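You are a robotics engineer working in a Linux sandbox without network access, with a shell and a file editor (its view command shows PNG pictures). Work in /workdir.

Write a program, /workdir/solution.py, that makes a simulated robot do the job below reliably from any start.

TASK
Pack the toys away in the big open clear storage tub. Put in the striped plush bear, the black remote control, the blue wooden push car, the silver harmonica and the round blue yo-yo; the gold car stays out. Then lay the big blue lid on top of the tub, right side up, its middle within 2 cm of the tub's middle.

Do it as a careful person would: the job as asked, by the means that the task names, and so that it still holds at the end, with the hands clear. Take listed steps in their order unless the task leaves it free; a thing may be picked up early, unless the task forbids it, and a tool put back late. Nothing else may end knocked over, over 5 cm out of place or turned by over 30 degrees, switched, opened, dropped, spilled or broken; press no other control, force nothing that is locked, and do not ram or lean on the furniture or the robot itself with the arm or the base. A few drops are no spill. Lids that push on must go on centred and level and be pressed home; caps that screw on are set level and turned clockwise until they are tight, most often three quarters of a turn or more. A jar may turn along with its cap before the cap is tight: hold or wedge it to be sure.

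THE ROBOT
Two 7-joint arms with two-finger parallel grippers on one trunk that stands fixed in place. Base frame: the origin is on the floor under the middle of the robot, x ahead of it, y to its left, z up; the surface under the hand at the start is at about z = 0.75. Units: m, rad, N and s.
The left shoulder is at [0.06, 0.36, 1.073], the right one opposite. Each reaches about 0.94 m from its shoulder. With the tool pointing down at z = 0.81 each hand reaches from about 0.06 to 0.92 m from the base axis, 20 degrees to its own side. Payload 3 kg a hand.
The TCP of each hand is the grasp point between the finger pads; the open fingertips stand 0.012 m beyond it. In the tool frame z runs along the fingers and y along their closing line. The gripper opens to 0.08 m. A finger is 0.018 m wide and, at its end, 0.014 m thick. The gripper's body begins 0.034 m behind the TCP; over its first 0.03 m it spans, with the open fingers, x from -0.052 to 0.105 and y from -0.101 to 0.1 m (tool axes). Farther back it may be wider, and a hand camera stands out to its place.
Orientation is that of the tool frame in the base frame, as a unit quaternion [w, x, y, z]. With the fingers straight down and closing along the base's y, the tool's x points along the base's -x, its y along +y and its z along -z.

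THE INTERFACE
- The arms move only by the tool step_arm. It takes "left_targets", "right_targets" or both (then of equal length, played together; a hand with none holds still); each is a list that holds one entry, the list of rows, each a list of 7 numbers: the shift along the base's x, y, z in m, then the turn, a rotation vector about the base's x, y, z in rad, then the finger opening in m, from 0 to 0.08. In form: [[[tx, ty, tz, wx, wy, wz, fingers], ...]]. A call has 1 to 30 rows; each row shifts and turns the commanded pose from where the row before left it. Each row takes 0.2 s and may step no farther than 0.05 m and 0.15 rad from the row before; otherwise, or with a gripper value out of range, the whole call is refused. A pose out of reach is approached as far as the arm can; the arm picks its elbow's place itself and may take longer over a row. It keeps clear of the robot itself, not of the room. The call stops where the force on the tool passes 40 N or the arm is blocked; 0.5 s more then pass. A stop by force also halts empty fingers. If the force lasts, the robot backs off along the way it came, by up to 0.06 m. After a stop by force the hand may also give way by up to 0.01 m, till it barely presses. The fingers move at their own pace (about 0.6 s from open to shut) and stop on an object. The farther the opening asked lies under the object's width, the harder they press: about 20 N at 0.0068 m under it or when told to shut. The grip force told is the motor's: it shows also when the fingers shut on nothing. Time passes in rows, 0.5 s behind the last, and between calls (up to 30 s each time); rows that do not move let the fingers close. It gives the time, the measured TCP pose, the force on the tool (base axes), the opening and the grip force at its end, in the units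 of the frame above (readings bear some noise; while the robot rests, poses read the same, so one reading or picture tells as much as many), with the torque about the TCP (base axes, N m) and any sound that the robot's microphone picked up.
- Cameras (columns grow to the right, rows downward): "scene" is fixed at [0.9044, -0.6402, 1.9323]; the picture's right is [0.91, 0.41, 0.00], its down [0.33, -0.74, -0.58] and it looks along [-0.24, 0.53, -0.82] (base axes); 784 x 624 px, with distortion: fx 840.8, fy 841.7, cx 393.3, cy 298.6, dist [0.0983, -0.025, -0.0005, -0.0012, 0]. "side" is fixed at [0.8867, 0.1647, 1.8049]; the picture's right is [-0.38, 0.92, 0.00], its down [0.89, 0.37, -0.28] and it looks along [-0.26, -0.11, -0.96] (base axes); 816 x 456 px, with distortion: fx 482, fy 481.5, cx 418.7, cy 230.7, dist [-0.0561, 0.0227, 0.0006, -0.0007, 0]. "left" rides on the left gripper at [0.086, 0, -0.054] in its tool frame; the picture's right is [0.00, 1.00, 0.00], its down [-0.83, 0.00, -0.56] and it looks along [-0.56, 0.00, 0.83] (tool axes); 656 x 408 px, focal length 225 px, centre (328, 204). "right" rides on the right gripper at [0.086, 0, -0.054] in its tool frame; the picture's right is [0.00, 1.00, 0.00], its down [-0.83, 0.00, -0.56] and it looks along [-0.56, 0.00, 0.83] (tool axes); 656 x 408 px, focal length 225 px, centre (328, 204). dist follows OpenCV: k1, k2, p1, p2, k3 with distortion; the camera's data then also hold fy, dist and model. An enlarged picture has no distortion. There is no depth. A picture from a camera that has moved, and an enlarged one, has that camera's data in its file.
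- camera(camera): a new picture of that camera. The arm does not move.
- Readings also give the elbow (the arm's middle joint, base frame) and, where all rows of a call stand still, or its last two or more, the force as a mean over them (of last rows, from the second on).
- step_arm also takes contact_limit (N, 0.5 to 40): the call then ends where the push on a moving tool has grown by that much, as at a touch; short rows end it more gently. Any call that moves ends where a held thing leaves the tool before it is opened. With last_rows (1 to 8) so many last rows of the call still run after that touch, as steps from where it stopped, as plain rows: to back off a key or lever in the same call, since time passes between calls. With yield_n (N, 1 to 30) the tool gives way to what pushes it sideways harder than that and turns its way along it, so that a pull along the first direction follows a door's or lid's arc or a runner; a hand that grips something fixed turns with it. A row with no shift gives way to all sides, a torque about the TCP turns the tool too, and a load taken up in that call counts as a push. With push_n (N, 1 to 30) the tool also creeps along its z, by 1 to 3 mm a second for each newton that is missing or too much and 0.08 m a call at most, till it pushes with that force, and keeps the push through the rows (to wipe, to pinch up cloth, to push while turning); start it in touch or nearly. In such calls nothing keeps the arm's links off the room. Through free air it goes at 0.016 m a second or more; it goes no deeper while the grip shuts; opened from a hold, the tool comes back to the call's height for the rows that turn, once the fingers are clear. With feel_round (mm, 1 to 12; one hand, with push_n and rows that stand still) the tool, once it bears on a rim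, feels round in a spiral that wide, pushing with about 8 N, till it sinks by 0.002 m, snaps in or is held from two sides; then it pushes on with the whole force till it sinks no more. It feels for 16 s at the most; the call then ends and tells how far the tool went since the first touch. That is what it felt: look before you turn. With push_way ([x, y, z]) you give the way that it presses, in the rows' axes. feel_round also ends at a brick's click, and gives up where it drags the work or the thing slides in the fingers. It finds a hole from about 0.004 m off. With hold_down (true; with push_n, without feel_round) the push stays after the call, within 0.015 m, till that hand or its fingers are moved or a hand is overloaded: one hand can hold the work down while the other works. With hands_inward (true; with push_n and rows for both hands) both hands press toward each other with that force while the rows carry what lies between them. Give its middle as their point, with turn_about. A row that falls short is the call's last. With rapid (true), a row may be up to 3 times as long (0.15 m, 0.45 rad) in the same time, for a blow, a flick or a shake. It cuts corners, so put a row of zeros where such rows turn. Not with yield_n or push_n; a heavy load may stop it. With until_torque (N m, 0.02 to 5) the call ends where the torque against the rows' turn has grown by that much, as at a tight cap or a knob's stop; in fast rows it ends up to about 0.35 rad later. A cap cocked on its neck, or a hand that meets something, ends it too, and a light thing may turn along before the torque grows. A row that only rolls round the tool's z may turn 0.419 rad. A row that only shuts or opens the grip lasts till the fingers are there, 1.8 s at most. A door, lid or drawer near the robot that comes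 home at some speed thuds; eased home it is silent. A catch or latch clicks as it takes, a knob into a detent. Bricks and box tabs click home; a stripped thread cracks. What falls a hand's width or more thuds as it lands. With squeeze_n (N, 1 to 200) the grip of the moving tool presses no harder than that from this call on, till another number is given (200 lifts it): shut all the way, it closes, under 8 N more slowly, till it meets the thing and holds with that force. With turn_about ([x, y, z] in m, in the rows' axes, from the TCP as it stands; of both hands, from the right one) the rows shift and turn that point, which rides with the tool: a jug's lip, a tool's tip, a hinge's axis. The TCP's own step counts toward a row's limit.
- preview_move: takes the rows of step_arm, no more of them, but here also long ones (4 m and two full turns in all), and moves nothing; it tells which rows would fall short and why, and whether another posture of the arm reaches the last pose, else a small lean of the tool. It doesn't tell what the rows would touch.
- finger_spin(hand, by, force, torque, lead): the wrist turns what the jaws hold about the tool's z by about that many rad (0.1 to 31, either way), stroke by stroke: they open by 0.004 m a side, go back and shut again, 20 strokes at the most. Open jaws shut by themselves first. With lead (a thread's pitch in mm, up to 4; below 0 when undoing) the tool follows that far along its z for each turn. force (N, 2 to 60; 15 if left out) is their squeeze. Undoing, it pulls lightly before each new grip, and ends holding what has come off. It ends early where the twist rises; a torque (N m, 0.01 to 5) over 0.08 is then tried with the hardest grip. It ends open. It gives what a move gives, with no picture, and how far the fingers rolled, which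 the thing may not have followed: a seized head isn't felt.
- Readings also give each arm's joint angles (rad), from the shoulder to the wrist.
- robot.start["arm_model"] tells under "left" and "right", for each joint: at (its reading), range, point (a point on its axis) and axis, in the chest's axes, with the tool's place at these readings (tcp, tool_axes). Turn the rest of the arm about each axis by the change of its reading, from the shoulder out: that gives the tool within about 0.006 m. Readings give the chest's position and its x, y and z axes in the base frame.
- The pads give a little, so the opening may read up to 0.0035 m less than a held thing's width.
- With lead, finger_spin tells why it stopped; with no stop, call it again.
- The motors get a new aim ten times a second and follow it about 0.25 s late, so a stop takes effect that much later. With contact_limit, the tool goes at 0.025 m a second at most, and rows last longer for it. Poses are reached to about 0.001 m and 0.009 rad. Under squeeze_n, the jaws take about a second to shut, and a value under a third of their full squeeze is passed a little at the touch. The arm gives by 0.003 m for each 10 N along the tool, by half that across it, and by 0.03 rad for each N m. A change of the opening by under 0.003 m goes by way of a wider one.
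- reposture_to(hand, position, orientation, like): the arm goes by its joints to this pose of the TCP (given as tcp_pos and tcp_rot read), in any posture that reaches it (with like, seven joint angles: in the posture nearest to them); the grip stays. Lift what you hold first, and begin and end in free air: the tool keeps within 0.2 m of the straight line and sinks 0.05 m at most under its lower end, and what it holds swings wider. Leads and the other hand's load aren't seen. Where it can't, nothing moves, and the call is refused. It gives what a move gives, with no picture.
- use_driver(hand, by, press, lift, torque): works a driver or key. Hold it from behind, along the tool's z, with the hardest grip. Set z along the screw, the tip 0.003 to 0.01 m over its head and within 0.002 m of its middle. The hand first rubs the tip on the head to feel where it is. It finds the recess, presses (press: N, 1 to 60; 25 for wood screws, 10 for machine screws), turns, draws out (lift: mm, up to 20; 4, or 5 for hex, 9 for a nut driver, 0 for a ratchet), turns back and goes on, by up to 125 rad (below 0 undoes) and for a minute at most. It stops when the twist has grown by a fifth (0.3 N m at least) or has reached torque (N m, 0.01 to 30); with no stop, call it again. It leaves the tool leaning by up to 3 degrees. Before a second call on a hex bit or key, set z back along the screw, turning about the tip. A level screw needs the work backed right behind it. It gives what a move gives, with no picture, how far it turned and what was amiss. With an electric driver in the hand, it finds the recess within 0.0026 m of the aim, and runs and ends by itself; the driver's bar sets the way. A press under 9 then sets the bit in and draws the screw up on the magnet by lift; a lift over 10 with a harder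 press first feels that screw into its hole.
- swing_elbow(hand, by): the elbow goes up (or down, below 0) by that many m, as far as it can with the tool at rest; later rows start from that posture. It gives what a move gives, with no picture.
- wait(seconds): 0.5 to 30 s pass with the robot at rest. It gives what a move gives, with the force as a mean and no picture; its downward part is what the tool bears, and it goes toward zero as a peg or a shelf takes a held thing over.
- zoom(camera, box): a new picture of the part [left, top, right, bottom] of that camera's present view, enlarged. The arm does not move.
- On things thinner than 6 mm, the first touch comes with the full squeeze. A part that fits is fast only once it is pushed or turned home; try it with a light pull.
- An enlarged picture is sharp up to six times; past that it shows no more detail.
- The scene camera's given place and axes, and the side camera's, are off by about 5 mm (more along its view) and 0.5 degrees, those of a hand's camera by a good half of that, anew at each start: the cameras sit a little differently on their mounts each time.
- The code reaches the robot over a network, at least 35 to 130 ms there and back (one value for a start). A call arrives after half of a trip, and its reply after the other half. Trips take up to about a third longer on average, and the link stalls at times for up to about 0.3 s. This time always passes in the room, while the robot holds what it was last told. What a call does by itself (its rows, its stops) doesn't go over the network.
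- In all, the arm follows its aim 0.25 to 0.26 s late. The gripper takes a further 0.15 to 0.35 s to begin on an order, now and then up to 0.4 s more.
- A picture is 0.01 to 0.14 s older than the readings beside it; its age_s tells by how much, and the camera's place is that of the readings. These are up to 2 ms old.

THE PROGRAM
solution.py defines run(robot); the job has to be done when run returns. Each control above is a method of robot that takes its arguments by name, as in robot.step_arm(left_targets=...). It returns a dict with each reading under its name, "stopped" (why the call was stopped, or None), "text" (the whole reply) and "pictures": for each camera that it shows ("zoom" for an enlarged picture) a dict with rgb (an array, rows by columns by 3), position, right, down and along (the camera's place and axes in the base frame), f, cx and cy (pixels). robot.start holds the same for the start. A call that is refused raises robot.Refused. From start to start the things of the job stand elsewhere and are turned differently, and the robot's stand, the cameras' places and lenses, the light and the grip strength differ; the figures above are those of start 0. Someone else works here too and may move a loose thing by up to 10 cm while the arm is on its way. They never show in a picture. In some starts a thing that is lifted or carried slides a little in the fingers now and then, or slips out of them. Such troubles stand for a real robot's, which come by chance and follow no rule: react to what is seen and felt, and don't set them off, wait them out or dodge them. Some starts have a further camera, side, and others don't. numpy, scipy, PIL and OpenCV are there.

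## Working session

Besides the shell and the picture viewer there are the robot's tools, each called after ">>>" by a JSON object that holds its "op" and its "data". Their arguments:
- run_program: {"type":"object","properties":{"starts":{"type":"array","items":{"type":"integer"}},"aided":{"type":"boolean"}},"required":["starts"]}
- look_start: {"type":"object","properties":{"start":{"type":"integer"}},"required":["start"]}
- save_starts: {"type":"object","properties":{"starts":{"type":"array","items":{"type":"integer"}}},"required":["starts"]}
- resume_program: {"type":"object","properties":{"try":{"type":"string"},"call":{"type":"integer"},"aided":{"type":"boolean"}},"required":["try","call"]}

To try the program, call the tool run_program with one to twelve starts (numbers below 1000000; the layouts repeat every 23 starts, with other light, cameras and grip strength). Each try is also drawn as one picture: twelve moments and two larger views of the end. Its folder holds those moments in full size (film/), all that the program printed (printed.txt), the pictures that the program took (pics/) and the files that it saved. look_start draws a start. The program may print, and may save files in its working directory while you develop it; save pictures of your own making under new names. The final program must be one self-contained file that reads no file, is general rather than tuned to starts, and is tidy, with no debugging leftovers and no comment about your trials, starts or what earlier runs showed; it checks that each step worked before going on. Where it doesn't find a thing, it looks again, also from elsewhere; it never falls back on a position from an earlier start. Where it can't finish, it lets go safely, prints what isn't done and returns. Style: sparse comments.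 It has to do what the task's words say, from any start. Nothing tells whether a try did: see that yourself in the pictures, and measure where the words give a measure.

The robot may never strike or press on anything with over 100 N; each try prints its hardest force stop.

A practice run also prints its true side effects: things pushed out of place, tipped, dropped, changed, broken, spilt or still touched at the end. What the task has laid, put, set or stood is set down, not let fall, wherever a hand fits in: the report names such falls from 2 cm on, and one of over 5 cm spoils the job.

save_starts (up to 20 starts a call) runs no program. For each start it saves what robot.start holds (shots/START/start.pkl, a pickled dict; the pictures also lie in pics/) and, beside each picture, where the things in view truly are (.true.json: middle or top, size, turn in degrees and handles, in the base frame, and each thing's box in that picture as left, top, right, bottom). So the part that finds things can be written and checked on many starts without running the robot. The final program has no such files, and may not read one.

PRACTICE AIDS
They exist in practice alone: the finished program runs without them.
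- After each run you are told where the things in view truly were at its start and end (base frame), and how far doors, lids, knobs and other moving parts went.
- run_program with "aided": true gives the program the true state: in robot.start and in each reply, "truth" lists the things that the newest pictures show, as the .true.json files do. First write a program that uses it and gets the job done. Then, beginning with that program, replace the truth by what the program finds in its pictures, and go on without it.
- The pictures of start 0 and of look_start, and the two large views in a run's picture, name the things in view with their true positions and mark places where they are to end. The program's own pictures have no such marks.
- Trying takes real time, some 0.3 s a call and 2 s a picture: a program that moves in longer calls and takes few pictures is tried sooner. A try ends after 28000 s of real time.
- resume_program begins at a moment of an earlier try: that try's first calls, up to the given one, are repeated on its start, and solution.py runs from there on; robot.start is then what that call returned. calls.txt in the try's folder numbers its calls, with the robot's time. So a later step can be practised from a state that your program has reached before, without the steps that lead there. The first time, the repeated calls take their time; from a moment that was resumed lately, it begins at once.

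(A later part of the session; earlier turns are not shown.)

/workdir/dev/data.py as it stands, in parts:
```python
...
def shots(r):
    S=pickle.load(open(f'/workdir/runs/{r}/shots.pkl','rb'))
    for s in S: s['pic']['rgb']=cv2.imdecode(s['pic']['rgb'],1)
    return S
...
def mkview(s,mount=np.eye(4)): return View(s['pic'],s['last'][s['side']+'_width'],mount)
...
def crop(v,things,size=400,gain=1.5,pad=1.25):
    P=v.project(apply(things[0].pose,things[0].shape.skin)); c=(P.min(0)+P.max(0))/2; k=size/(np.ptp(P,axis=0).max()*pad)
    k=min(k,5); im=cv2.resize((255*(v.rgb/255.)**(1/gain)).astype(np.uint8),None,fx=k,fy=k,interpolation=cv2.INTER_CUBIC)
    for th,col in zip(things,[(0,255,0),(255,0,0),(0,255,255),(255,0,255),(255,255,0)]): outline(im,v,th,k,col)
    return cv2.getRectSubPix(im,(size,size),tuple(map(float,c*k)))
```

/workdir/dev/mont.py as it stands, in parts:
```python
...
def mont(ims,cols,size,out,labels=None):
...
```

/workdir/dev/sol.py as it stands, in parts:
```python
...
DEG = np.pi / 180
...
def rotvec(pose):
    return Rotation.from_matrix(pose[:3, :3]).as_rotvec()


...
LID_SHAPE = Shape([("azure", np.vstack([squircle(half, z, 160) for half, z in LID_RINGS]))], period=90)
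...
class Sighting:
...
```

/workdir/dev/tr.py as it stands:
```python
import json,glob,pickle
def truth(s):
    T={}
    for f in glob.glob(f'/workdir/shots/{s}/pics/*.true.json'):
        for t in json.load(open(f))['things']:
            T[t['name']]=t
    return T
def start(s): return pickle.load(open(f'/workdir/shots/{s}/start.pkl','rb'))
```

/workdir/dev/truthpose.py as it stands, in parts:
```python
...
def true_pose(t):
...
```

```bash
cd /workdir; cat src/e_arm.py; cat dev/aid2.py dev/truthpose.py dev/data.py dev/ed.py dev/mont.py dev/brief.sh; ls runs | tail -30
```

```text
# ---------------------------------------------------------------- moving

TRAVEL = TABLE + 0.22
UPPER_ARM, FOREARM = 0.3266, 0.3928


def plain_posture(side, tool):
    """Joint angles, roughly, with the elbow upright between shoulder and wrist."""
    x, y, z = reach = wrist_of(side, tool) - SHOULDER[side]
    span = min(np.linalg.norm(reach), WRIST_REACH)
    raised = np.arccos((span ** 2 + UPPER_ARM ** 2 - FOREARM ** 2) / (2 * span * UPPER_ARM))
    bent = np.arccos((span ** 2 - UPPER_ARM ** 2 - FOREARM ** 2) / (2 * FOREARM * UPPER_ARM))
    shoulder, elbow = np.arctan2(np.hypot(x, y), z) - raised - 14.6 * DEG, bent + 26.7 * DEG
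    wrist = np.pi - shoulder - elbow - np.arcsin(tool[:2, 2] @ unit(reach[:2]))
    s = SIDES[side]
    return np.array([-s * np.arctan2(y, x), shoulder, 0, elbow, 0, wrist, s * lean_and_yaw(side, tool)[2] - np.pi / 4])


class Arms:
    """Straight, guarded moves of the two hands, and their latest readings."""

    def __init__(self, robot):
        self.robot, self.reading = robot, robot.start
        self.aim = {side: self.pose(side) for side in SIDES}
        self.opening = dict.fromkeys(SIDES, OPEN)

    def pose(self, side):
        pose = shift(*self.reading[f"{side}_tcp_pos"])
        pose[:3, :3] = Rotation.from_quat(np.roll(self.reading[f"{side}_tcp_rot"], -1)).as_matrix()
        return pose

    def width(self, side):
        return self.reading[f"{side}_width"]

    def holds(self, side):
        self.reading = self.robot.wait(seconds=0.5)
        return self.opening[side] == 0 and self.width(side) > 0.005

    def rows(self, side, waypoints, stride):
        rows, here = [], self.aim[side]
        for goal in waypoints:
            start, end = (np.r_[pose[:3, 3], np.hstack(lean_and_yaw(side, pose)[:2])] for pose in (here, goal))
            change = end - start
            swing = np.linalg.norm(change[3:6]) + abs(change[6])
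            count = int(np.ceil(max(np.linalg.norm(change[:3]) / stride, swing / min(0.14, 5 * stride), 1)))
            pace = np.ones(count) if count < 3 else np.r_[0.3, 0.7, np.ones(count), 0.6, 0.3, 0.15]
            for part in np.cumsum(pace) / pace.sum():
                state = start + part * change
                there = shift(*state[:3]) @ turn(*state[3:6]) @ turn(z=state[6]) @ DOWN
                step = np.r_[there[:3, 3] - here[:3, 3], rotvec(there @ np.linalg.inv(here)), self.opening[side]]
                rows.append(step.tolist())
                here = there
        return rows

    def follow(self, routes, stride, **options):
        """Move each hand along its waypoints until a stop; gives how far it ended from the last."""
        rows = {side: self.rows(side, route, stride) for side, route in routes.items()}
        count = max(map(len, rows.values()))
        for side in rows:
            rows[side] += [[0.0] * 6 + [float(self.opening[side])]] * (count - len(rows[side]))
        for first in range(0, count, 30):
            targets = {f"{side}_targets": [rows[side][first:first + 30]] for side in rows}
            self.reading = self.robot.step_arm(**targets, **options)
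            if self.reading["stopped"]:
                break
        misses = []
        for side, route in routes.items():
            off = np.linalg.inv(self.pose(side)) @ route[-1]
            misses.append(max(np.linalg.norm(off[:3, 3]), 0.1 * np.linalg.norm(rotvec(off))))
            self.aim[side] = self.pose(side) if self.reading["stopped"] or misses[-1] > 0.006 else route[-1]
        return max(misses)

    def go_both(self, routes, stride=0.04):
        if self.follow(routes, stride) > 0.012 or self.reading["stopped"]:
            raise Halt(self.reading["stopped"] or "the arm fell short")

    def go(self, side, *waypoints, stride=0.04):
        self.go_both({side: waypoints}, stride)

    def feel(self, side, goal, force=2.5):
        """Creep toward the goal until a touch; gives the way that is left."""
        return self.follow({side: [goal]}, 0.004, contact_limit=force)

    def set_fingers(self, side, opening, squeeze=200):
        self.opening[side] = opening
        self.follow({side: [self.aim[side]]}, 0.04, squeeze_n=squeeze)

    def route(self, side, goal):
        """Up, across at a height that clears the tub, and down."""
        here = self.aim[side]
        if gap(here, goal) < 0.012 and np.abs(here - goal)[:3, :3].max() < 0.12:
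            return [goal]
        return [at_height(pose, TRAVEL) for pose in (here, goal) if pose[2, 3] < TRAVEL - 0.005] + [goal]

    def unwind(self, side):
        """Bring a drifted elbow upright, since the arm cannot stretch out from such a posture."""
        if abs(self.reading[f"{side}_joint angles"][2]) < 0.4:
            return
        self.follow({side: [at_height(self.aim[side], max(self.aim[side][2, 3], TRAVEL + 0.03))]}, 0.04)
        pose = self.pose(side)
        with suppress(self.robot.Refused):
            self.reading = self.robot.reposture_to(
                hand=side, position=pose[:3, 3].tolist(), like=plain_posture(side, pose).tolist(),
                orientation=np.roll(Rotation.from_matrix(pose[:3, :3]).as_quat(), 1).tolist())
            self.aim[side] = pose

    def travel(self, goals):
        """Take the empty hands to these poses, opening them on the way."""
        for side in goals:
            self.unwind(side)
            self.opening[side] = OPEN
        self.go_both({side: self.route(side, goal) for side, goal in goals.items()})

    def park(self, side):
        rest = shift(0.52, 0.6 * SIDES[side], TABLE + 0.33) @ DOWN
        if gap(self.aim[side], rest) > 0.02:
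            self.travel({side: rest})

    def reach(self, side, goal):
        self.park(OTHER[side])
        self.travel({side: goal})


import pickle, time, traceback
np.set_printoptions(precision=3, suppress=True, linewidth=200)
NAMES[LID] = 'blue tub lid'
def fmt(x):
    if isinstance(x, (float, np.floating)): return '%.3f' % x
    if isinstance(x, tuple): return '(' + ' '.join(map(fmt, x)) + ')'
    return str(x)
LOG = []
def log(*a): LOG.append('[%d/%d] ' % (Spy.n, len(SHOTS)) + ' '.join(map(fmt, a)))
TRUTH, SHOTS = {}, []
WATCH = [*NAMES.values(), 'clear storage tub', 'gold toy car']
class Spy:
    n = 0
    def __init__(s, r): s.r = r; s.start = r.start; s.Refused = r.Refused; s.note(r.start)
    def note(s, o):
        for t in o.get('truth') or ():
            old = TRUTH.get(t['name'])
            if old and t['name'] in WATCH and 'left_width' in o:
                d = np.subtract(t['centre'], old['centre'])
                if np.linalg.norm(d) > 0.004 and (o['left_gripper_force'] < 3 and o['right_gripper_force'] < 3 or t['name'] in WATCH[-2:]): log('   t %.0f %s moved' % (o['clock'], t['name']), d, 'tilt', t.get('tilt'))
            TRUTH[t['name']] = t
        if o.get('stopped') and 'as much as was asked' not in o['stopped']: log('   STOP', o['stopped'][:160])
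        return o
    def __getattr__(s, k):
        def f(**a):
            Spy.n += 1
            try: o = s.note(getattr(s.r, k)(**a))
            except s.Refused as e: log('   REFUSED', k, str(e)[:200]); raise
            if k == 'reposture_to': log('   reposture', a['hand'], np.array(a['like']), np.array(o[a['hand'] + '_joint angles']))
            return o
        return f
def terr(item, th):
    t = TRUTH.get(NAMES[item])
    if not t: return ''
    h = {BEAR: 0.03, CAR: 0.0353}.get(item, th.shape.height / 2) if th.shape is item.shapes[0] else th.shape.height / 2
    e = (apply(th.pose, [0, 0, h]) - t['centre']) * 1000
    dy = wrap(yaw_of(th.pose) - yaw_of(true_pose(t)), th.shape.period * DEG or 1e-6) / DEG
    return '%s%s e%s y%.0f t%.0f/%s s%.2f' % (item.name.split()[-1][:4], item.shapes.index(th.shape) or '', e.round().astype(int), dy, th.tilt / DEG, t.get('tilt'), th.score)
def tuberr(w):
    t = TRUTH.get('clear storage tub')
    return t and 'tub e%s y%.0f' % (((w.tub[:2, 3] - t['centre'][:2]) * 1000).round().astype(int), wrap(yaw_of(w.tub) / DEG - t['yaw'], 90))
def hook(cls, name, after=None, before=None):
    f = getattr(cls, name) if cls else globals()[name]
    def g(*a, **k):
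        before and before(*a, **k)
        r = f(*a, **k)
        after and after(r, *a, **k)
        return r
    setattr(cls, name, g) if cls else globals().__setitem__(name, g)
def shot(v, w, side):
    tag = '/'.join(f.name for f in traceback.extract_stack()[-7:-2] if f.name != 'g')
    p = dict(rgb=cv2.imencode('.png', v.rgb)[1], f=v.f, cx=v.centre[0] + .5, cy=v.centre[1] + .5, position=v.given[:3, 3], right=v.given[:3, 0], down=v.given[:3, 1], along=v.given[:3, 2])
    SHOTS.append(dict(tag=tag, side=side, pic=p, truth=dict(TRUTH), mounts=w.mounts, tub=w.tub, things={i.name: (i.shapes.index(t.shape), t.pose) for i, t in w.things.items()}, lost={i.name: p for i, p in w.lost.items()}, last={k: x for k, x in w.arms.reading.items() if k not in ('pictures', 'truth', 'text')}))
hook(World, 'shoot', shot)
hook(World, 'survey', lambda r, w: log('survey', tuberr(w), *[terr(i, t) for i, t in w.things.items()]))
hook(World, 'inspect', lambda r, w: log('inspect', tuberr(w), *[terr(i, t) for i, t in w.things.items() if w.in_tub(t.middle)]))
hook(World, 'find', lambda r, w, i, v: len(v) < 4 and log('find', terr(i, w.things[i]) if r else 'FAILED'))
hook(World, 'recheck', lambda r, w, i, s: log('  recheck', terr(i, r), 'drift', drift(w.things[i], r)))
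hook(World, 'track_tub', lambda r, w, v, h=(): (h or not r) and log('  track', r, tuberr(w)))
hook(Job, 'take', lambda r, j, i, g: log('  width', j.arms.width(g.side)), lambda j, i, g: log('TAKE', i.name, g.side, 'cost', g.cost, 'grip', (g.grip.x, g.grip.angle, g.grip.firm), 'lean', (lean_and_yaw(g.side, g.tool)[0][:2] / DEG).round()))
hook(Job, 'draw', None, lambda j, t, g, m, l: log('  DRAW', m, l))
hook(Job, 'stow', None, lambda j, t, sh, g, s: log('  stow fall', s.fall, 'cost', s.cost))
hook(Arms, 'feel', lambda r, *a: r > 0.003 and log('  feel left', r))
hook(Halt, '__init__', lambda r, h, m: log('HALT', m[:100]))
hook(None, 'fit_held_lid', lambda r, *a: log('  held', terr(LID, r)))
_run = run
def run(robot):
    t = time.process_time()
    try: _run(Spy(robot))
    finally:
        pickle.dump(SHOTS, open('shots.pkl', 'wb')); log('cpu', time.process_time() - t)
        open('log.txt', 'w').write('\n'.join(LOG) + '\n')


NAMES = {BEAR: 'striped plush bear', REMOTE: 'black remote control', CAR: 'blue wooden push car', HARMONICA: 'harmonica', YOYO: 'yo-yo'}
def true_pose(t):
    c = np.array(t['centre'])
    if 'corners' in t:
        C = np.array(t['corners']); ant = C[np.argmax(np.linalg.norm(C - c, axis=1))] - c
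        yaw = np.arctan2(ant[1], ant[0]) - np.arctan2(np.sqrt(max(0, 0.039**2 - (ant[2] + 0.001)**2)), 0.076) + np.pi
        return on_table(c[0], c[1], yaw, c[2] - 0.78)
    h = {'blue wooden push car': 0.0353}.get(t['name'], t['size'][2] / 2)
    return on_table(c[0], c[1], t['yaw'] * DEG, c[2] - h - TABLE)
from lib import *
def shots(r):
    S=pickle.load(open(f'/workdir/runs/{r}/shots.pkl','rb'))
    for s in S: s['pic']['rgb']=cv2.imdecode(s['pic']['rgb'],1)
    return S
def runs(*pats): return sorted(p.split('/')[-2] for pat in pats for p in glob.glob(f'/workdir/runs/{pat}*/shots.pkl'))
def ttub(s): t=s['truth']['clear storage tub']; return on_table(*t['centre'][:2],t['yaw']*DEG)
def mkview(s,mount=np.eye(4)): return View(s['pic'],s['last'][s['side']+'_width'],mount)
def perr(a,b,per=2*np.pi): return np.r_[(a[:3,3]-b[:3,3])*1000,wrap(yaw_of(a)-yaw_of(b),per)/DEG].round(1)
MOUNTS=pickle.load(open('/workdir/dev/mounts.pkl','rb'))
def outline(im,v,th,k=1,col=(0,255,0)):
    for p in th.shape.parts:
        h=cv2.convexHull(np.rint(((v.project(apply(th.pose,p.skin))+.5)*k-.5)*16).astype(np.int32)); cv2.polylines(im,[h],True,col,1,cv2.LINE_AA,4)
def crop(v,things,size=400,gain=1.5,pad=1.25):
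    P=v.project(apply(things[0].pose,things[0].shape.skin)); c=(P.min(0)+P.max(0))/2; k=size/(np.ptp(P,axis=0).max()*pad)
    k=min(k,5); im=cv2.resize((255*(v.rgb/255.)**(1/gain)).astype(np.uint8),None,fx=k,fy=k,interpolation=cv2.INTER_CUBIC)
    for th,col in zip(things,[(0,255,0),(255,0,0),(0,255,255),(255,0,255),(255,255,0)]): outline(im,v,th,k,col)
    return cv2.getRectSubPix(im,(size,size),tuple(map(float,c*k)))
def sub(f,a,b,n=1):
    f='/workdir/'+f; s=open(f).read(); assert s.count(a)==n,(f,a,s.count(a)); open(f,'w').write(s.replace(a,b))
def between(f,a,b,new):
    f='/workdir/'+f; s=open(f).read(); i=s.index(a); j=s.index(b,i+1) if b else len(s); open(f,'w').write(s[:i]+new+s[j:])
import cv2,numpy as np
def mont(ims,cols,size,out,labels=None):
    W,H=size; rows=(len(ims)+cols-1)//cols
    M=np.zeros((rows*H,cols*W,3),np.uint8)
    for i,im in enumerate(ims):
        if im.ndim==2: im=np.dstack([im]*3)
        s=min(W/im.shape[1],H/im.shape[0])
        r=cv2.resize(im,(int(im.shape[1]*s),int(im.shape[0]*s)),interpolation=cv2.INTER_AREA if s<1 else cv2.INTER_CUBIC) if s!=1 else im.copy()
        r=np.ascontiguousarray(r)
        if labels: cv2.putText(r,str(labels[i]),(4,16),0,0.55,(255,255,0),1,cv2.LINE_AA)
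        y,x=(i//cols)*H,(i%cols)*W
        M[y:y+r.shape[0],x:x+r.shape[1]]=r
    cv2.imwrite(out,M[:,:,::-1])
#!/bin/bash
# brief.sh RUN : notable events of each try
for d in /workdir/runs/$1_start*; do echo "== ${d##*_} $(cat $d/printed.txt 2>/dev/null | tr -d '\n' | cut -c1-200)"
python - $d <<'P'
import sys,re
for l in open(sys.argv[1]+'/log.txt'):
    l=re.sub(' +',' ',l.strip()); show=False
    if re.search('HALT|FAILED|REFUSED|DRAW|track False',l): show=True
    if 'STOP' in l and 'left the tool' not in l: show=True
    m=re.search(r'moved \[(.*)\]',l)
    if m:
        d=[abs(float(x)) for x in m[1].split()]; show=max(d)>.02 or 'gold' in l or ('tub moved' in l and max(d)>.007)
    m=re.search(r'feel left (\S+)',l)
    if m: show=float(m[1])>.0075
    m=re.search(r'TAKE.*cost (\S+)',l)
    if m: show=float(m[1])>7
    if 'survey' in l and not l.startswith('[12/'): show=True
    if show: print('  ',re.sub(r'stopped in row (\d+) \(\w+ hand\): ',r'row \1 ',l)[:110])
P
done
006_start14
007_start4
008_start0
008_start16
009_start16
010_start16
011_start47
011_start48
011_start49
011_start53
011_start56
011_start58
011_start61
011_start64
012_start0
012_start47
012_start49
012_start53
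013_start71
013_start73
013_start74
013_start75
013_start77
013_start78
013_start79
013_start80
013_start84
013_start85
013_start87
013_start88
```

```bash
cd /workdir; for s in 77 78 80 87 88 71; do echo == $s; awk '/TAKE lid/{p=1} p' runs/013_start$s/log.txt | cut -c1-170 | head -22; grep -B2 'TAKE lid' runs/013_start$s/log.txt | head -2 | cut -c1-100; done
```

```text
== 77
[199/54] TAKE lid right cost -0.114 grip (0.000 0.000 True) lean [ 0. -0.]
[202/54]    reposture right [-0.478 -0.092  0.     2.152  0.     1.083 -0.477] [-0.37  -0.094 -0.106  2.154 -0.012  1.082 -0.468]
[204/55]   recheck lid e[ 1 -3  0] y1 t0/0 s0.94 drift 0.006
[207/56]   recheck lid e[-2 -3  0] y1 t0/0 s0.97 drift 0.004
[208/56]   width 0.015
[212/56]    reposture left [-0.482 -0.091  0.     2.154  0.     1.082 -0.483] [-0.468 -0.091 -0.014  2.155  0.     1.08  -0.483]
[214/57]   held lid e[-1  2 -1] y2 t13/12 s0.88
[214/57]   track True tub e[2 5] y8
[216/58]   held lid e[-1  4  0] y1 t0/1 s0.87
[216/58]   track True tub e[1 9] y-3
[218/59]   held lid e[-1  3  1] y1 t0/1 s0.94
[218/59]   track False tub e[1 9] y-3
[219/59]   feel left 0.014
[222/60]   track False tub e[0 8] y-2
[224/60]    reposture right [0.782 0.261 0.    1.97  0.    0.742 0.884] [0.648 0.264 0.168 1.967 0.173 0.747 0.733]
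[229/62] inspect tub e[0 8] y-2 bear e[-2  7  2] y1 t12/None s0.59 cont e[0 9 4] y-3 t3/0 s0.53 car e[3 8 0] y-2 t2/0 s0.73 harm e[-2  8  0] y-3 t3/2 s0.64 yo-y e[ 1 11 -
[230/62] cpu 22.132
[195/52]    reposture left [ 0.258 -0.129  0.     2.37   0.     1.302 -2.773] [ 0.276 -0.131  0.009 
[199/54] inspect tub e[0 0] y-0 bear e[1 0 2] y3 t12/None s0.59 cont e[-1  2  4] y0 t3/0 s0.53 car e
== 78
[164/48] TAKE lid right cost 0.094 grip (0.000 0.000 True) lean [ 0. -0.]
[167/48]    reposture right [-0.475 -0.086  0.     2.145  0.     1.086 -0.473] [-0.346 -0.086 -0.126  2.143 -0.014  1.087 -0.463]
[169/49]   recheck lid e[ 2 -1  0] y1 t0/0 s0.70 drift 0.012
[172/50]   recheck lid e[ 2 -4  0] y1 t0/0 s0.89 drift 0.003
[173/50]   width 0.015
[177/51]   held lid e[0 9 4] y-2 t6/7 s0.87
[177/51]   track True tub e[2 5] y8
[179/52]   held lid e[0 9 3] y-1 t1/1 s0.88
[179/52]   track True tub e[1 5] y8
[181/53]   held lid e[-1  7  3] y-1 t1/1 s0.90
[181/53]   track True tub e[-5  4] y10
[182/53]   feel left 0.013
[185/54]   track True tub e[-5  4] y10
[187/54]    reposture right [ 0.765  0.708  0.     1.189  0.     1.346 -0.978] [ 0.733  0.709  0.054  1.189  0.021  1.346 -0.99 ]
[192/56] inspect tub e[-5  4] y10 bear e[7 3 1] y10 t18/None s0.57 cont e[-6 12  0] y11 t0/0 s0.50 car e[-15   6  -4] y11 t2/0 s0.82 harm e[-6 13  0] y11 t3/178 s0.74 yo-
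[192/56] TAKE lid left cost -0.181 grip (0.000 0.000 True) lean [-0. -1.]
[194/57]   recheck lid e[-3  2  2] y-1 t0/0 s0.92 drift 0.004
[197/58]   recheck lid e[-4  1  2] y-1 t0/0 s0.85 drift 0.002
[198/58]   width 0.013
[201/58]    reposture right [-0.482 -0.09   0.     2.147  0.     1.085 -0.484] [-0.459 -0.091 -0.023  2.149 -0.002  1.086 -0.483]
[203/59]   held lid e[-1 -3  0] y-0 t5/3 s0.84
[203/59]   track True tub e[-2 -2] y-0
[159/46]    t 373 yo-yo moved [-0.006  0.001 -0.012] tilt 0
[164/48] inspect tub e[-1  0] y-0 bear e[-2 -2  1] y-1 t18/None s0.57 cont e[-1  1  0] y1 t0/0 s0.50
== 80
[159/41] TAKE lid left cost 0.208 grip (0.000 0.000 True) lean [ 0. -0.]
[161/42]   recheck lid e[-2  1  0] y1 t0/0 s0.86 drift 0.008
[164/43]   recheck lid e[-6 20  0] y4 t0/0 s0.88 drift 0.027
[168/44]   recheck lid e[-2  1  0] y1 t0/0 s0.84 drift 0.000
[171/44]   width 0.015
[175/44]    reposture right [-0.479 -0.09   0.     2.152  0.     1.08  -0.479] [-0.449 -0.091 -0.03   2.154 -0.003  1.08  -0.476]
[177/45]   held lid e[-1 -3  2] y2 t7/7 s0.74
[177/45]   track False tub e[-6 -3] y-1
[177/45] HALT the tub is not where it was
[189/47] find lid e[-2  0  0] y-0 t0/0 s0.88
[193/49] inspect tub e[-6 -2] y-0 bear e[ 0 -3 11] y-8 t12/None s0.61 cont e[-2 -3  7] y-1 t2/0 s0.49 car e[-2 -4  5] y0 t3/0 s0.70 harm e[-3 -2  9] y1 t6/2 s0.58 yo-y e[
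[193/49] TAKE lid right cost 0.614 grip (0.000 0.000 True) lean [ 0. -0.]
[196/50]   recheck lid e[-2 -3  0] y0 t0/0 s0.74 drift 0.004
[199/51]   recheck lid e[-3 -4  0] y-2 t0/0 s0.90 drift 0.008
[200/51]   width 0.015
[204/51]    reposture left [-0.476 -0.083  0.     2.142  0.     1.087 -0.481] [-0.435 -0.086 -0.042  2.145 -0.009  1.084 -0.473]
[206/52]   held lid e[-3  5  3] y0 t8/8 s0.76
[206/52]   track True tub e[0 4] y1
[208/53]   held lid e[-3  7  3] y-0 t0/0 s0.86
[208/53]   track True tub e[0 4] y1
[210/54]   held lid e[-3  9  4] y-1 t2/0 s0.89
[210/54]   track True tub e[0 4] y0
[154/39]    t 371 yo-yo moved [ 0.003  0.005 -0.015] tilt 0
[159/41] inspect tub e[-6 -3] y-1 bear e[ 0 -3  9] y-9 t9/None s0.62 cont e[-2 -4  7] y-2 t2/0 s0.49
== 87
[238/67] TAKE lid right cost 0.419 grip (0.000 0.000 True) lean [ 0. -0.]
[241/67]    reposture right [-0.481 -0.091  0.     2.156  0.     1.073 -0.484] [-0.45  -0.091 -0.03   2.155 -0.005  1.073 -0.48 ]
[243/68]   recheck lid e[ 2 -3  0] y2 t0/0 s0.71 drift 0.011
[246/69]   recheck lid e[ 2 -4  0] y3 t0/0 s0.86 drift 0.003
[247/69]   width 0.016
[251/69]    reposture left [-0.48  -0.096  0.     2.155  0.     1.079 -0.483] [-0.353 -0.096 -0.124  2.155 -0.014  1.079 -0.473]
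[253/70]   held lid e[0 8 2] y-0 t10/11 s0.84
[253/70]   track True tub e[-1  3] y4
[255/71]   held lid e[-1 10  4] y-0 t0/1 s0.87
[255/71]   track True tub e[-1  3] y4
[257/72]   held lid e[0 8 4] y-1 t0/0 s0.91
[257/72]   track True tub e[0 3] y4
[258/72]   feel left 0.013
[259/72]    t 593 blue tub lid moved [ 0.     0.    -0.006] tilt 3
[261/73]   track True tub e[0 4] y4
[263/73]    reposture right [ 0.623  0.496  0.     1.547  0.     1.18  -0.451] [ 0.536  0.497  0.126  1.545  0.126  1.185 -0.536]
[268/74]    reposture left [0.615 0.3   0.    1.811 0.    1.49  0.111] [0.593 0.302 0.031 1.808 0.031 1.496 0.093]
[270/75] inspect tub e[0 4] y4 bear e[-4  0  0] y7 t9/None s0.55 cont e[3 2 0] y4 t7/0 s0.51 car e[ 1  5 -3] y4 t2/0 s0.84 harm e[ 2  2 -2] y4 t4/2 s0.71 yo-y e[-4  6 -2]
[271/75] cpu 43.816
[233/65]    t 539 yo-yo moved [ 0.001  0.002 -0.015] tilt 0
[238/67] inspect tub e[-1  0] y0 bear e[-3  1  0] y4 t9/None s0.55 cont e[1 0 0] y1 t7/0 s0.51 car e
== 88
[154/42] TAKE lid right cost 0.089 grip (0.000 0.000 True) lean [ 0. -0.]
[157/43]   recheck lid e[ 3 -1  0] y3 t0/0 s0.73 drift 0.012
[160/44]   recheck lid e[ 3 -2  0] y2 t0/0 s0.91 drift 0.002
[161/44]   width 0.015
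[165/45]   held lid e[ 1 11  4] y-0 t8/9 s0.82
[165/45]   track True tub e[-1  1] y-1
[167/46]   held lid e[ 0 11  4] y-0 t0/1 s0.87
[167/46]   track True tub e[-1  1] y-1
[169/47]   held lid e[ 0 10  5] y-1 t0/1 s0.91
[169/47]   track True tub e[-1  2] y1
[170/47]   feel left 0.014
[173/48]   track True tub e[-3  3] y4
[175/48]    reposture right [ 0.727  0.64   0.     1.304  0.     1.301 -0.833] [ 0.682  0.644  0.073  1.297  0.058  1.311 -0.867]
[180/50] inspect tub e[-3  3] y4 bear e[-9  2  3] y6 t3/None s0.57 cont e[-4  5  3] y4 t5/0 s0.55 car e[ 1  4 -1] y4 t2/0 s0.79 harm e[-4  7  2] y4 t1/2 s0.68 yo-y e[-5 -
[182/50]    reposture right [-0.48  -0.087  0.     2.151  0.     1.082 -0.483] [-0.405 -0.087 -0.075  2.15  -0.01   1.082 -0.476]
[194/58] survey tub e[-3  1] y0 bear e[-5  0  3] y2 t3/None s0.57 cont e[-4  1  3] y0 t5/0 s0.55 car e[-2  1 -1] y1 t2/0 s0.79 harm e[-5  2  2] y0 t1/2 s0.68 yo-y e[-4  1
[196/58] cpu 22.099
[149/40]    t 355 yo-yo moved [ 0.005  0.002 -0.01 ] tilt 0
[154/42] inspect tub e[-1  1] y0 bear e[-2  0  3] y2 t3/None s0.57 cont e[-1  1  3] y0 t5/0 s0.55 ca
== 71
[148/42] TAKE lid left cost 0.098 grip (0.000 0.000 True) lean [ 0. -0.]
[150/43]   recheck lid e[2 2 0] y-2 t0/0 s0.86 drift 0.009
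[153/44]   recheck lid e[2 4 0] y-2 t0/0 s0.88 drift 0.002
[154/44]   width 0.016
[158/45]   held lid e[ 2 -6 -4] y-1 t9/7 s0.71
[158/45]   track True tub e[0 0] y1
[160/46]   held lid e[-1 -7 -4] y-1 t1/4 s0.72
[160/46]   track True tub e[1 0] y1
[162/47]   held lid e[ 0 -8 -3] y-1 t1/4 s0.73
[162/47]   track True tub e[2 0] y0
[163/47]   feel left 0.011
[166/48]   track True tub e[ 0 -1] y-0
[171/50] inspect tub e[ 0 -1] y-0 bear e[-2  1  1] y3 t5/None s0.55 cont e[0 0 0] y-1 t0/0 s0.52 car e[ 1  0 -6] y-1 t3/0 s0.79 harm e[1 3 5] y1 t0/0 s0.49 yo-y e[ 0 -1 -
[171/50] TAKE lid left cost -0.245 grip (0.000 0.000 True) lean [-0.  0.]
[173/51]   recheck lid e[-3  2  3] y-1 t0/0 s0.82 drift 0.005
[176/52]   recheck lid e[-4  2  3] y-2 t0/0 s0.85 drift 0.003
[177/52]   width 0.013
[180/53]   held lid e[0 0 1] y-0 t6/3 s0.78
[180/53]   track True tub e[1 0] y1
[182/54]   held lid e[0 1 1] y-0 t0/2 s0.75
[182/54]   track True tub e[1 0] y1
[184/55]   held lid e[ 1 -2  2] y0 t0/2 s0.83
[144/40]    reposture left [ 0.523 -0.031  0.     2.358  0.     0.677 -0.954] [ 0.819 -0.037 -0.243 
[148/42] inspect tub e[0 1] y0 bear e[-2  1  1] y3 t5/None s0.55 cont e[0 0 0] y-0 t0/0 s0.52 car e[
```

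```bash
cd /workdir; cat dev/lib.py; ls runs/013_start80 runs/013_start80/film; python - <<'E'
import sys; sys.path.insert(0,'dev')
from data import *
S=shots('013_start80')
for i,s in enumerate(S): print(i,s['tag'],s['side'],s['pic']['position'].round(3))
print(S[-1]['truth']['blue tub lid'],S[-1]['truth']['clear storage tub'])
E
```

```text
import sys,time; sys.path.insert(0,'/workdir/dev')
from tr import *; from mont import mont
exec(open('/workdir/dev/sol.py').read()+open('/workdir/dev/truthpose.py').read())
np.set_printoptions(precision=3,suppress=True,linewidth=200)
runs/013_start80:
calls.txt
film
film.png
log.txt
pics
printed.txt
shots.pkl
solution.py

runs/013_start80/film:
00_0s.png
01_30s.png
02_76s.png
03_103s.png
04_133s.png
05_195s.png
06_249s.png
07_367s.png
08_460s.png
09_567s.png
10_780s.png
11_830s.png
0 run/work/refresh/survey left [0.398 0.24  1.109]
1 run/work/refresh/survey right [ 0.4   -0.241  1.109]
2 run/work/refresh/survey left [0.58  0.359 1.05 ]
3 run/work/refresh/survey right [ 0.581 -0.361  1.048]
4 run/work/refresh/survey left [0.62 0.2  1.07]
5 run/work/refresh/survey right [ 0.62  -0.2    1.069]
6 run/work/refresh/survey left [0.56  0.439 1.109]
7 run/work/refresh/survey right [ 0.56  -0.441  1.11 ]
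8 work/refresh/inspect/look_over left [ 0.448 -0.032  1.061]
9 work/refresh/inspect/look_over left [0.524 0.063 1.06 ]
10 pack/take/recheck right [ 0.665 -0.436  0.941]
11 pack/take/recheck right [ 0.666 -0.441  0.842]
12 run/work/pack/stow right [ 0.489 -0.073  0.972]
13 work/refresh/inspect/look_over left [ 0.448 -0.034  1.058]
14 work/refresh/inspect/look_over left [0.527 0.058 1.06 ]
15 pack/take/recheck right [ 0.692 -0.236  0.926]
16 pack/take/recheck right [ 0.685 -0.236  0.826]
17 run/work/pack/stow right [ 0.492 -0.073  0.966]
18 work/refresh/inspect/look_over left [ 0.444 -0.035  1.06 ]
19 work/refresh/inspect/look_over left [0.519 0.058 1.061]
20 pack/take/recheck left [0.553 0.226 0.971]
21 pack/take/recheck left [0.561 0.223 0.871]
22 run/work/pack/stow left [ 0.352 -0.022  1.011]
23 work/refresh/inspect/look_over left [ 0.444 -0.032  1.061]
24 work/refresh/inspect/look_over left [0.52  0.061 1.061]
25 pack/take/recheck left [0.891 0.009 0.946]
26 pack/take/recheck left [0.892 0.013 0.844]
27 run/run/work/refresh/look_over right [ 0.681 -0.182  1.059]
28 run/run/work/refresh/look_over right [ 0.637 -0.071  1.059]
29 work/refresh/inspect/look_over left [ 0.438 -0.034  1.059]
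30 work/refresh/inspect/look_over left [0.517 0.061 1.059]
31 pack/take/recheck right [ 0.655 -0.084  0.922]
32 pack/take/recheck right [ 0.658 -0.079  0.822]
33 run/work/pack/stow right [ 0.508 -0.11   0.962]
34 work/refresh/inspect/look_over left [ 0.435 -0.038  1.061]
35 work/refresh/inspect/look_over left [0.514 0.055 1.06 ]
36 pack/take/recheck left [0.694 0.064 0.933]
37 pack/take/recheck left [0.709 0.027 0.833]
38 run/work/pack/stow left [0.445 0.148 0.986]
39 work/refresh/inspect/look_over left [ 0.441 -0.03   1.059]
40 work/refresh/inspect/look_over left [0.519 0.061 1.06 ]
41 cover/take/recheck left [ 0.486 -0.193  0.92 ]
42 cover/take/recheck left [ 0.484 -0.186  0.82 ]
43 cover/take/recheck left [ 0.482 -0.187  0.92 ]
44 <module>/run/run/work/cover right [ 0.446 -0.276  1.08 ]
45 run/run/work/refresh/look_over left [ 0.439 -0.029  1.061]
46 run/run/work/refresh/look_over left [0.515 0.063 1.061]
47 work/refresh/inspect/look_over left [ 0.438 -0.032  1.061]
48 work/refresh/inspect/look_over left [0.517 0.061 1.06 ]
49 cover/take/recheck right [ 0.476 -0.362  0.921]
50 cover/take/recheck right [ 0.478 -0.363  0.821]
51 <module>/run/run/work/cover left [0.449 0.304 1.081]
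52 <module>/run/run/work/cover left [0.449 0.304 1.081]
53 <module>/run/run/work/cover left [0.449 0.304 1.081]
54 <module>/run/run/work/cover left [0.449 0.304 1.081]
55 work/refresh/inspect/look_over left [ 0.445 -0.027  1.059]
56 work/refresh/inspect/look_over left [0.522 0.065 1.06 ]
57 cover/take/recheck right [ 0.428 -0.124  1.027]
58 work/refresh/inspect/look_over left [ 0.444 -0.026  1.058]
59 work/refresh/inspect/look_over left [0.521 0.067 1.058]
60 cover/take/recheck left [0.568 0.123 1.038]
61 work/refresh/inspect/look_over left [ 0.446 -0.027  1.06 ]
62 work/refresh/inspect/look_over left [0.522 0.066 1.06 ]
63 cover/take/recheck right [ 0.39  -0.106  1.024]
64 cover/take/recheck right [ 0.393 -0.118  0.925]
65 <module>/run/run/work/cover left [0.455 0.312 1.078]
66 <module>/run/run/work/cover left [0.454 0.312 1.078]
67 <module>/run/run/work/cover left [0.454 0.312 1.078]
68 <module>/run/run/work/cover left [0.454 0.312 1.078]
69 work/refresh/inspect/look_over left [ 0.438 -0.026  1.059]
70 work/refresh/inspect/look_over left [0.514 0.064 1.061]
71 cover/take/recheck left [0.524 0.14  1.044]
72 work/refresh/inspect/look_over left [ 0.437 -0.029  1.06 ]
73 work/refresh/inspect/look_over left [0.513 0.064 1.059]
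74 cover/take/recheck left [0.362 0.096 1.04 ]
75 cover/take/recheck left [0.348 0.083 0.94 ]
76 cover/take/recheck left [0.347 0.082 1.041]
77 run/run/work/refresh/look_over left [ 0.436 -0.038  1.061]
78 run/run/work/refresh/look_over left [0.513 0.052 1.061]
79 work/refresh/inspect/look_over left [ 0.436 -0.028  1.061]
80 work/refresh/inspect/look_over left [0.512 0.066 1.059]
81 cover/take/recheck right [ 0.416 -0.13   1.034]
82 cover/take/recheck right [ 0.397 -0.125  0.936]
83 cover/take/recheck right [ 0.4   -0.122  1.035]
84 run/run/work/refresh/look_over left [ 0.435 -0.036  1.06 ]
85 run/run/work/refresh/look_over left [0.512 0.055 1.06 ]
86 work/refresh/inspect/look_over left [ 0.437 -0.029  1.059]
87 work/refresh/inspect/look_over left [0.513 0.064 1.061]
88 cover/take/recheck right [ 0.585 -0.09   1.041]
89 cover/take/recheck right [ 0.59  -0.098  0.941]
90 run/run/work/refresh/look_over left [ 0.445 -0.046  1.061]
91 run/run/work/refresh/look_over left [0.524 0.048 1.061]
92 work/refresh/inspect/look_over left [ 0.436 -0.028  1.06 ]
93 work/refresh/inspect/look_over left [0.514 0.065 1.06 ]
94 cover/take/recheck left [0.566 0.11  1.047]
95 cover/take/recheck left [0.563 0.122 0.948]
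96 cover/take/recheck left [0.56  0.123 1.047]
97 run/run/work/refresh/look_over left [ 0.434 -0.033  1.061]
98 run/run/work/refresh/look_over left [0.514 0.057 1.061]
99 work/refresh/inspect/look_over left [ 0.436 -0.028  1.062]
100 work/refresh/inspect/look_over left [0.512 0.065 1.061]
101 cover/take/recheck left [0.338 0.057 1.041]
102 cover/take/recheck left [0.331 0.059 0.94 ]
103 run/run/work/refresh/look_over left [ 0.43  -0.034  1.063]
104 run/run/work/refresh/look_over left [0.508 0.057 1.062]
105 work/refresh/inspect/look_over left [ 0.436 -0.027  1.062]
106 work/refresh/inspect/look_over left [0.512 0.067 1.061]
{'name': 'blue tub lid', 'centre': [0.476, 0.014, 0.857], 'size': [0.257, 0.257, 0.014], 'yaw': -73.0, 'tilt': 0, 'foot_top_z': [0.85, 0.864]} {'name': 'clear storage tub', 'centre': [0.476, 0.014, 0.804], 'size': [0.241, 0.241, 0.108], 'yaw': 16.0, 'tilt': 0, 'foot_top_z': [0.75, 0.858]}
```

```bash
cd /workdir; cat > /tmp/v1.py <<'E'
import sys; sys.path.insert(0,'dev')
from data import *
ims=[];lab=[]
for r,idx in (('013_start88',(46,48,49)),('013_start80',(52,55,56))):
    S=shots(r)
    for i in idx:
        s=S[i]; v=mkview(s,s['mounts'][s['side']]); t=s['truth']['blue tub lid']
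        th=Sighting(LID_SHAPE,true_pose(t))
        ims.append(crop(v,[th],size=520,gain=1.5,pad=1.35)); lab.append(f"{r[-2:]} {i} tilt{t['tilt']}")
    print({k:(m[:3,3]*1000,rotvec(m)/DEG) for k,m in s['mounts'].items()})
mont(ims,3,(520,520),'v/lid1.png',lab)
E
python /tmp/v1.py
```

```text
{'left': (array([-0.702, -2.334,  6.708]), array([-0.21 ,  0.257,  0.099])), 'right': (array([-0.206,  0.916, -3.083]), array([ 0.028,  0.068, -0.546]))}
{'left': (array([-10.243,   2.056,  -7.814]), array([0.388, 1.437, 0.476])), 'right': (array([ 8.94 , -2.968, -3.231]), array([ 0.312, -1.499, -0.308]))}
```

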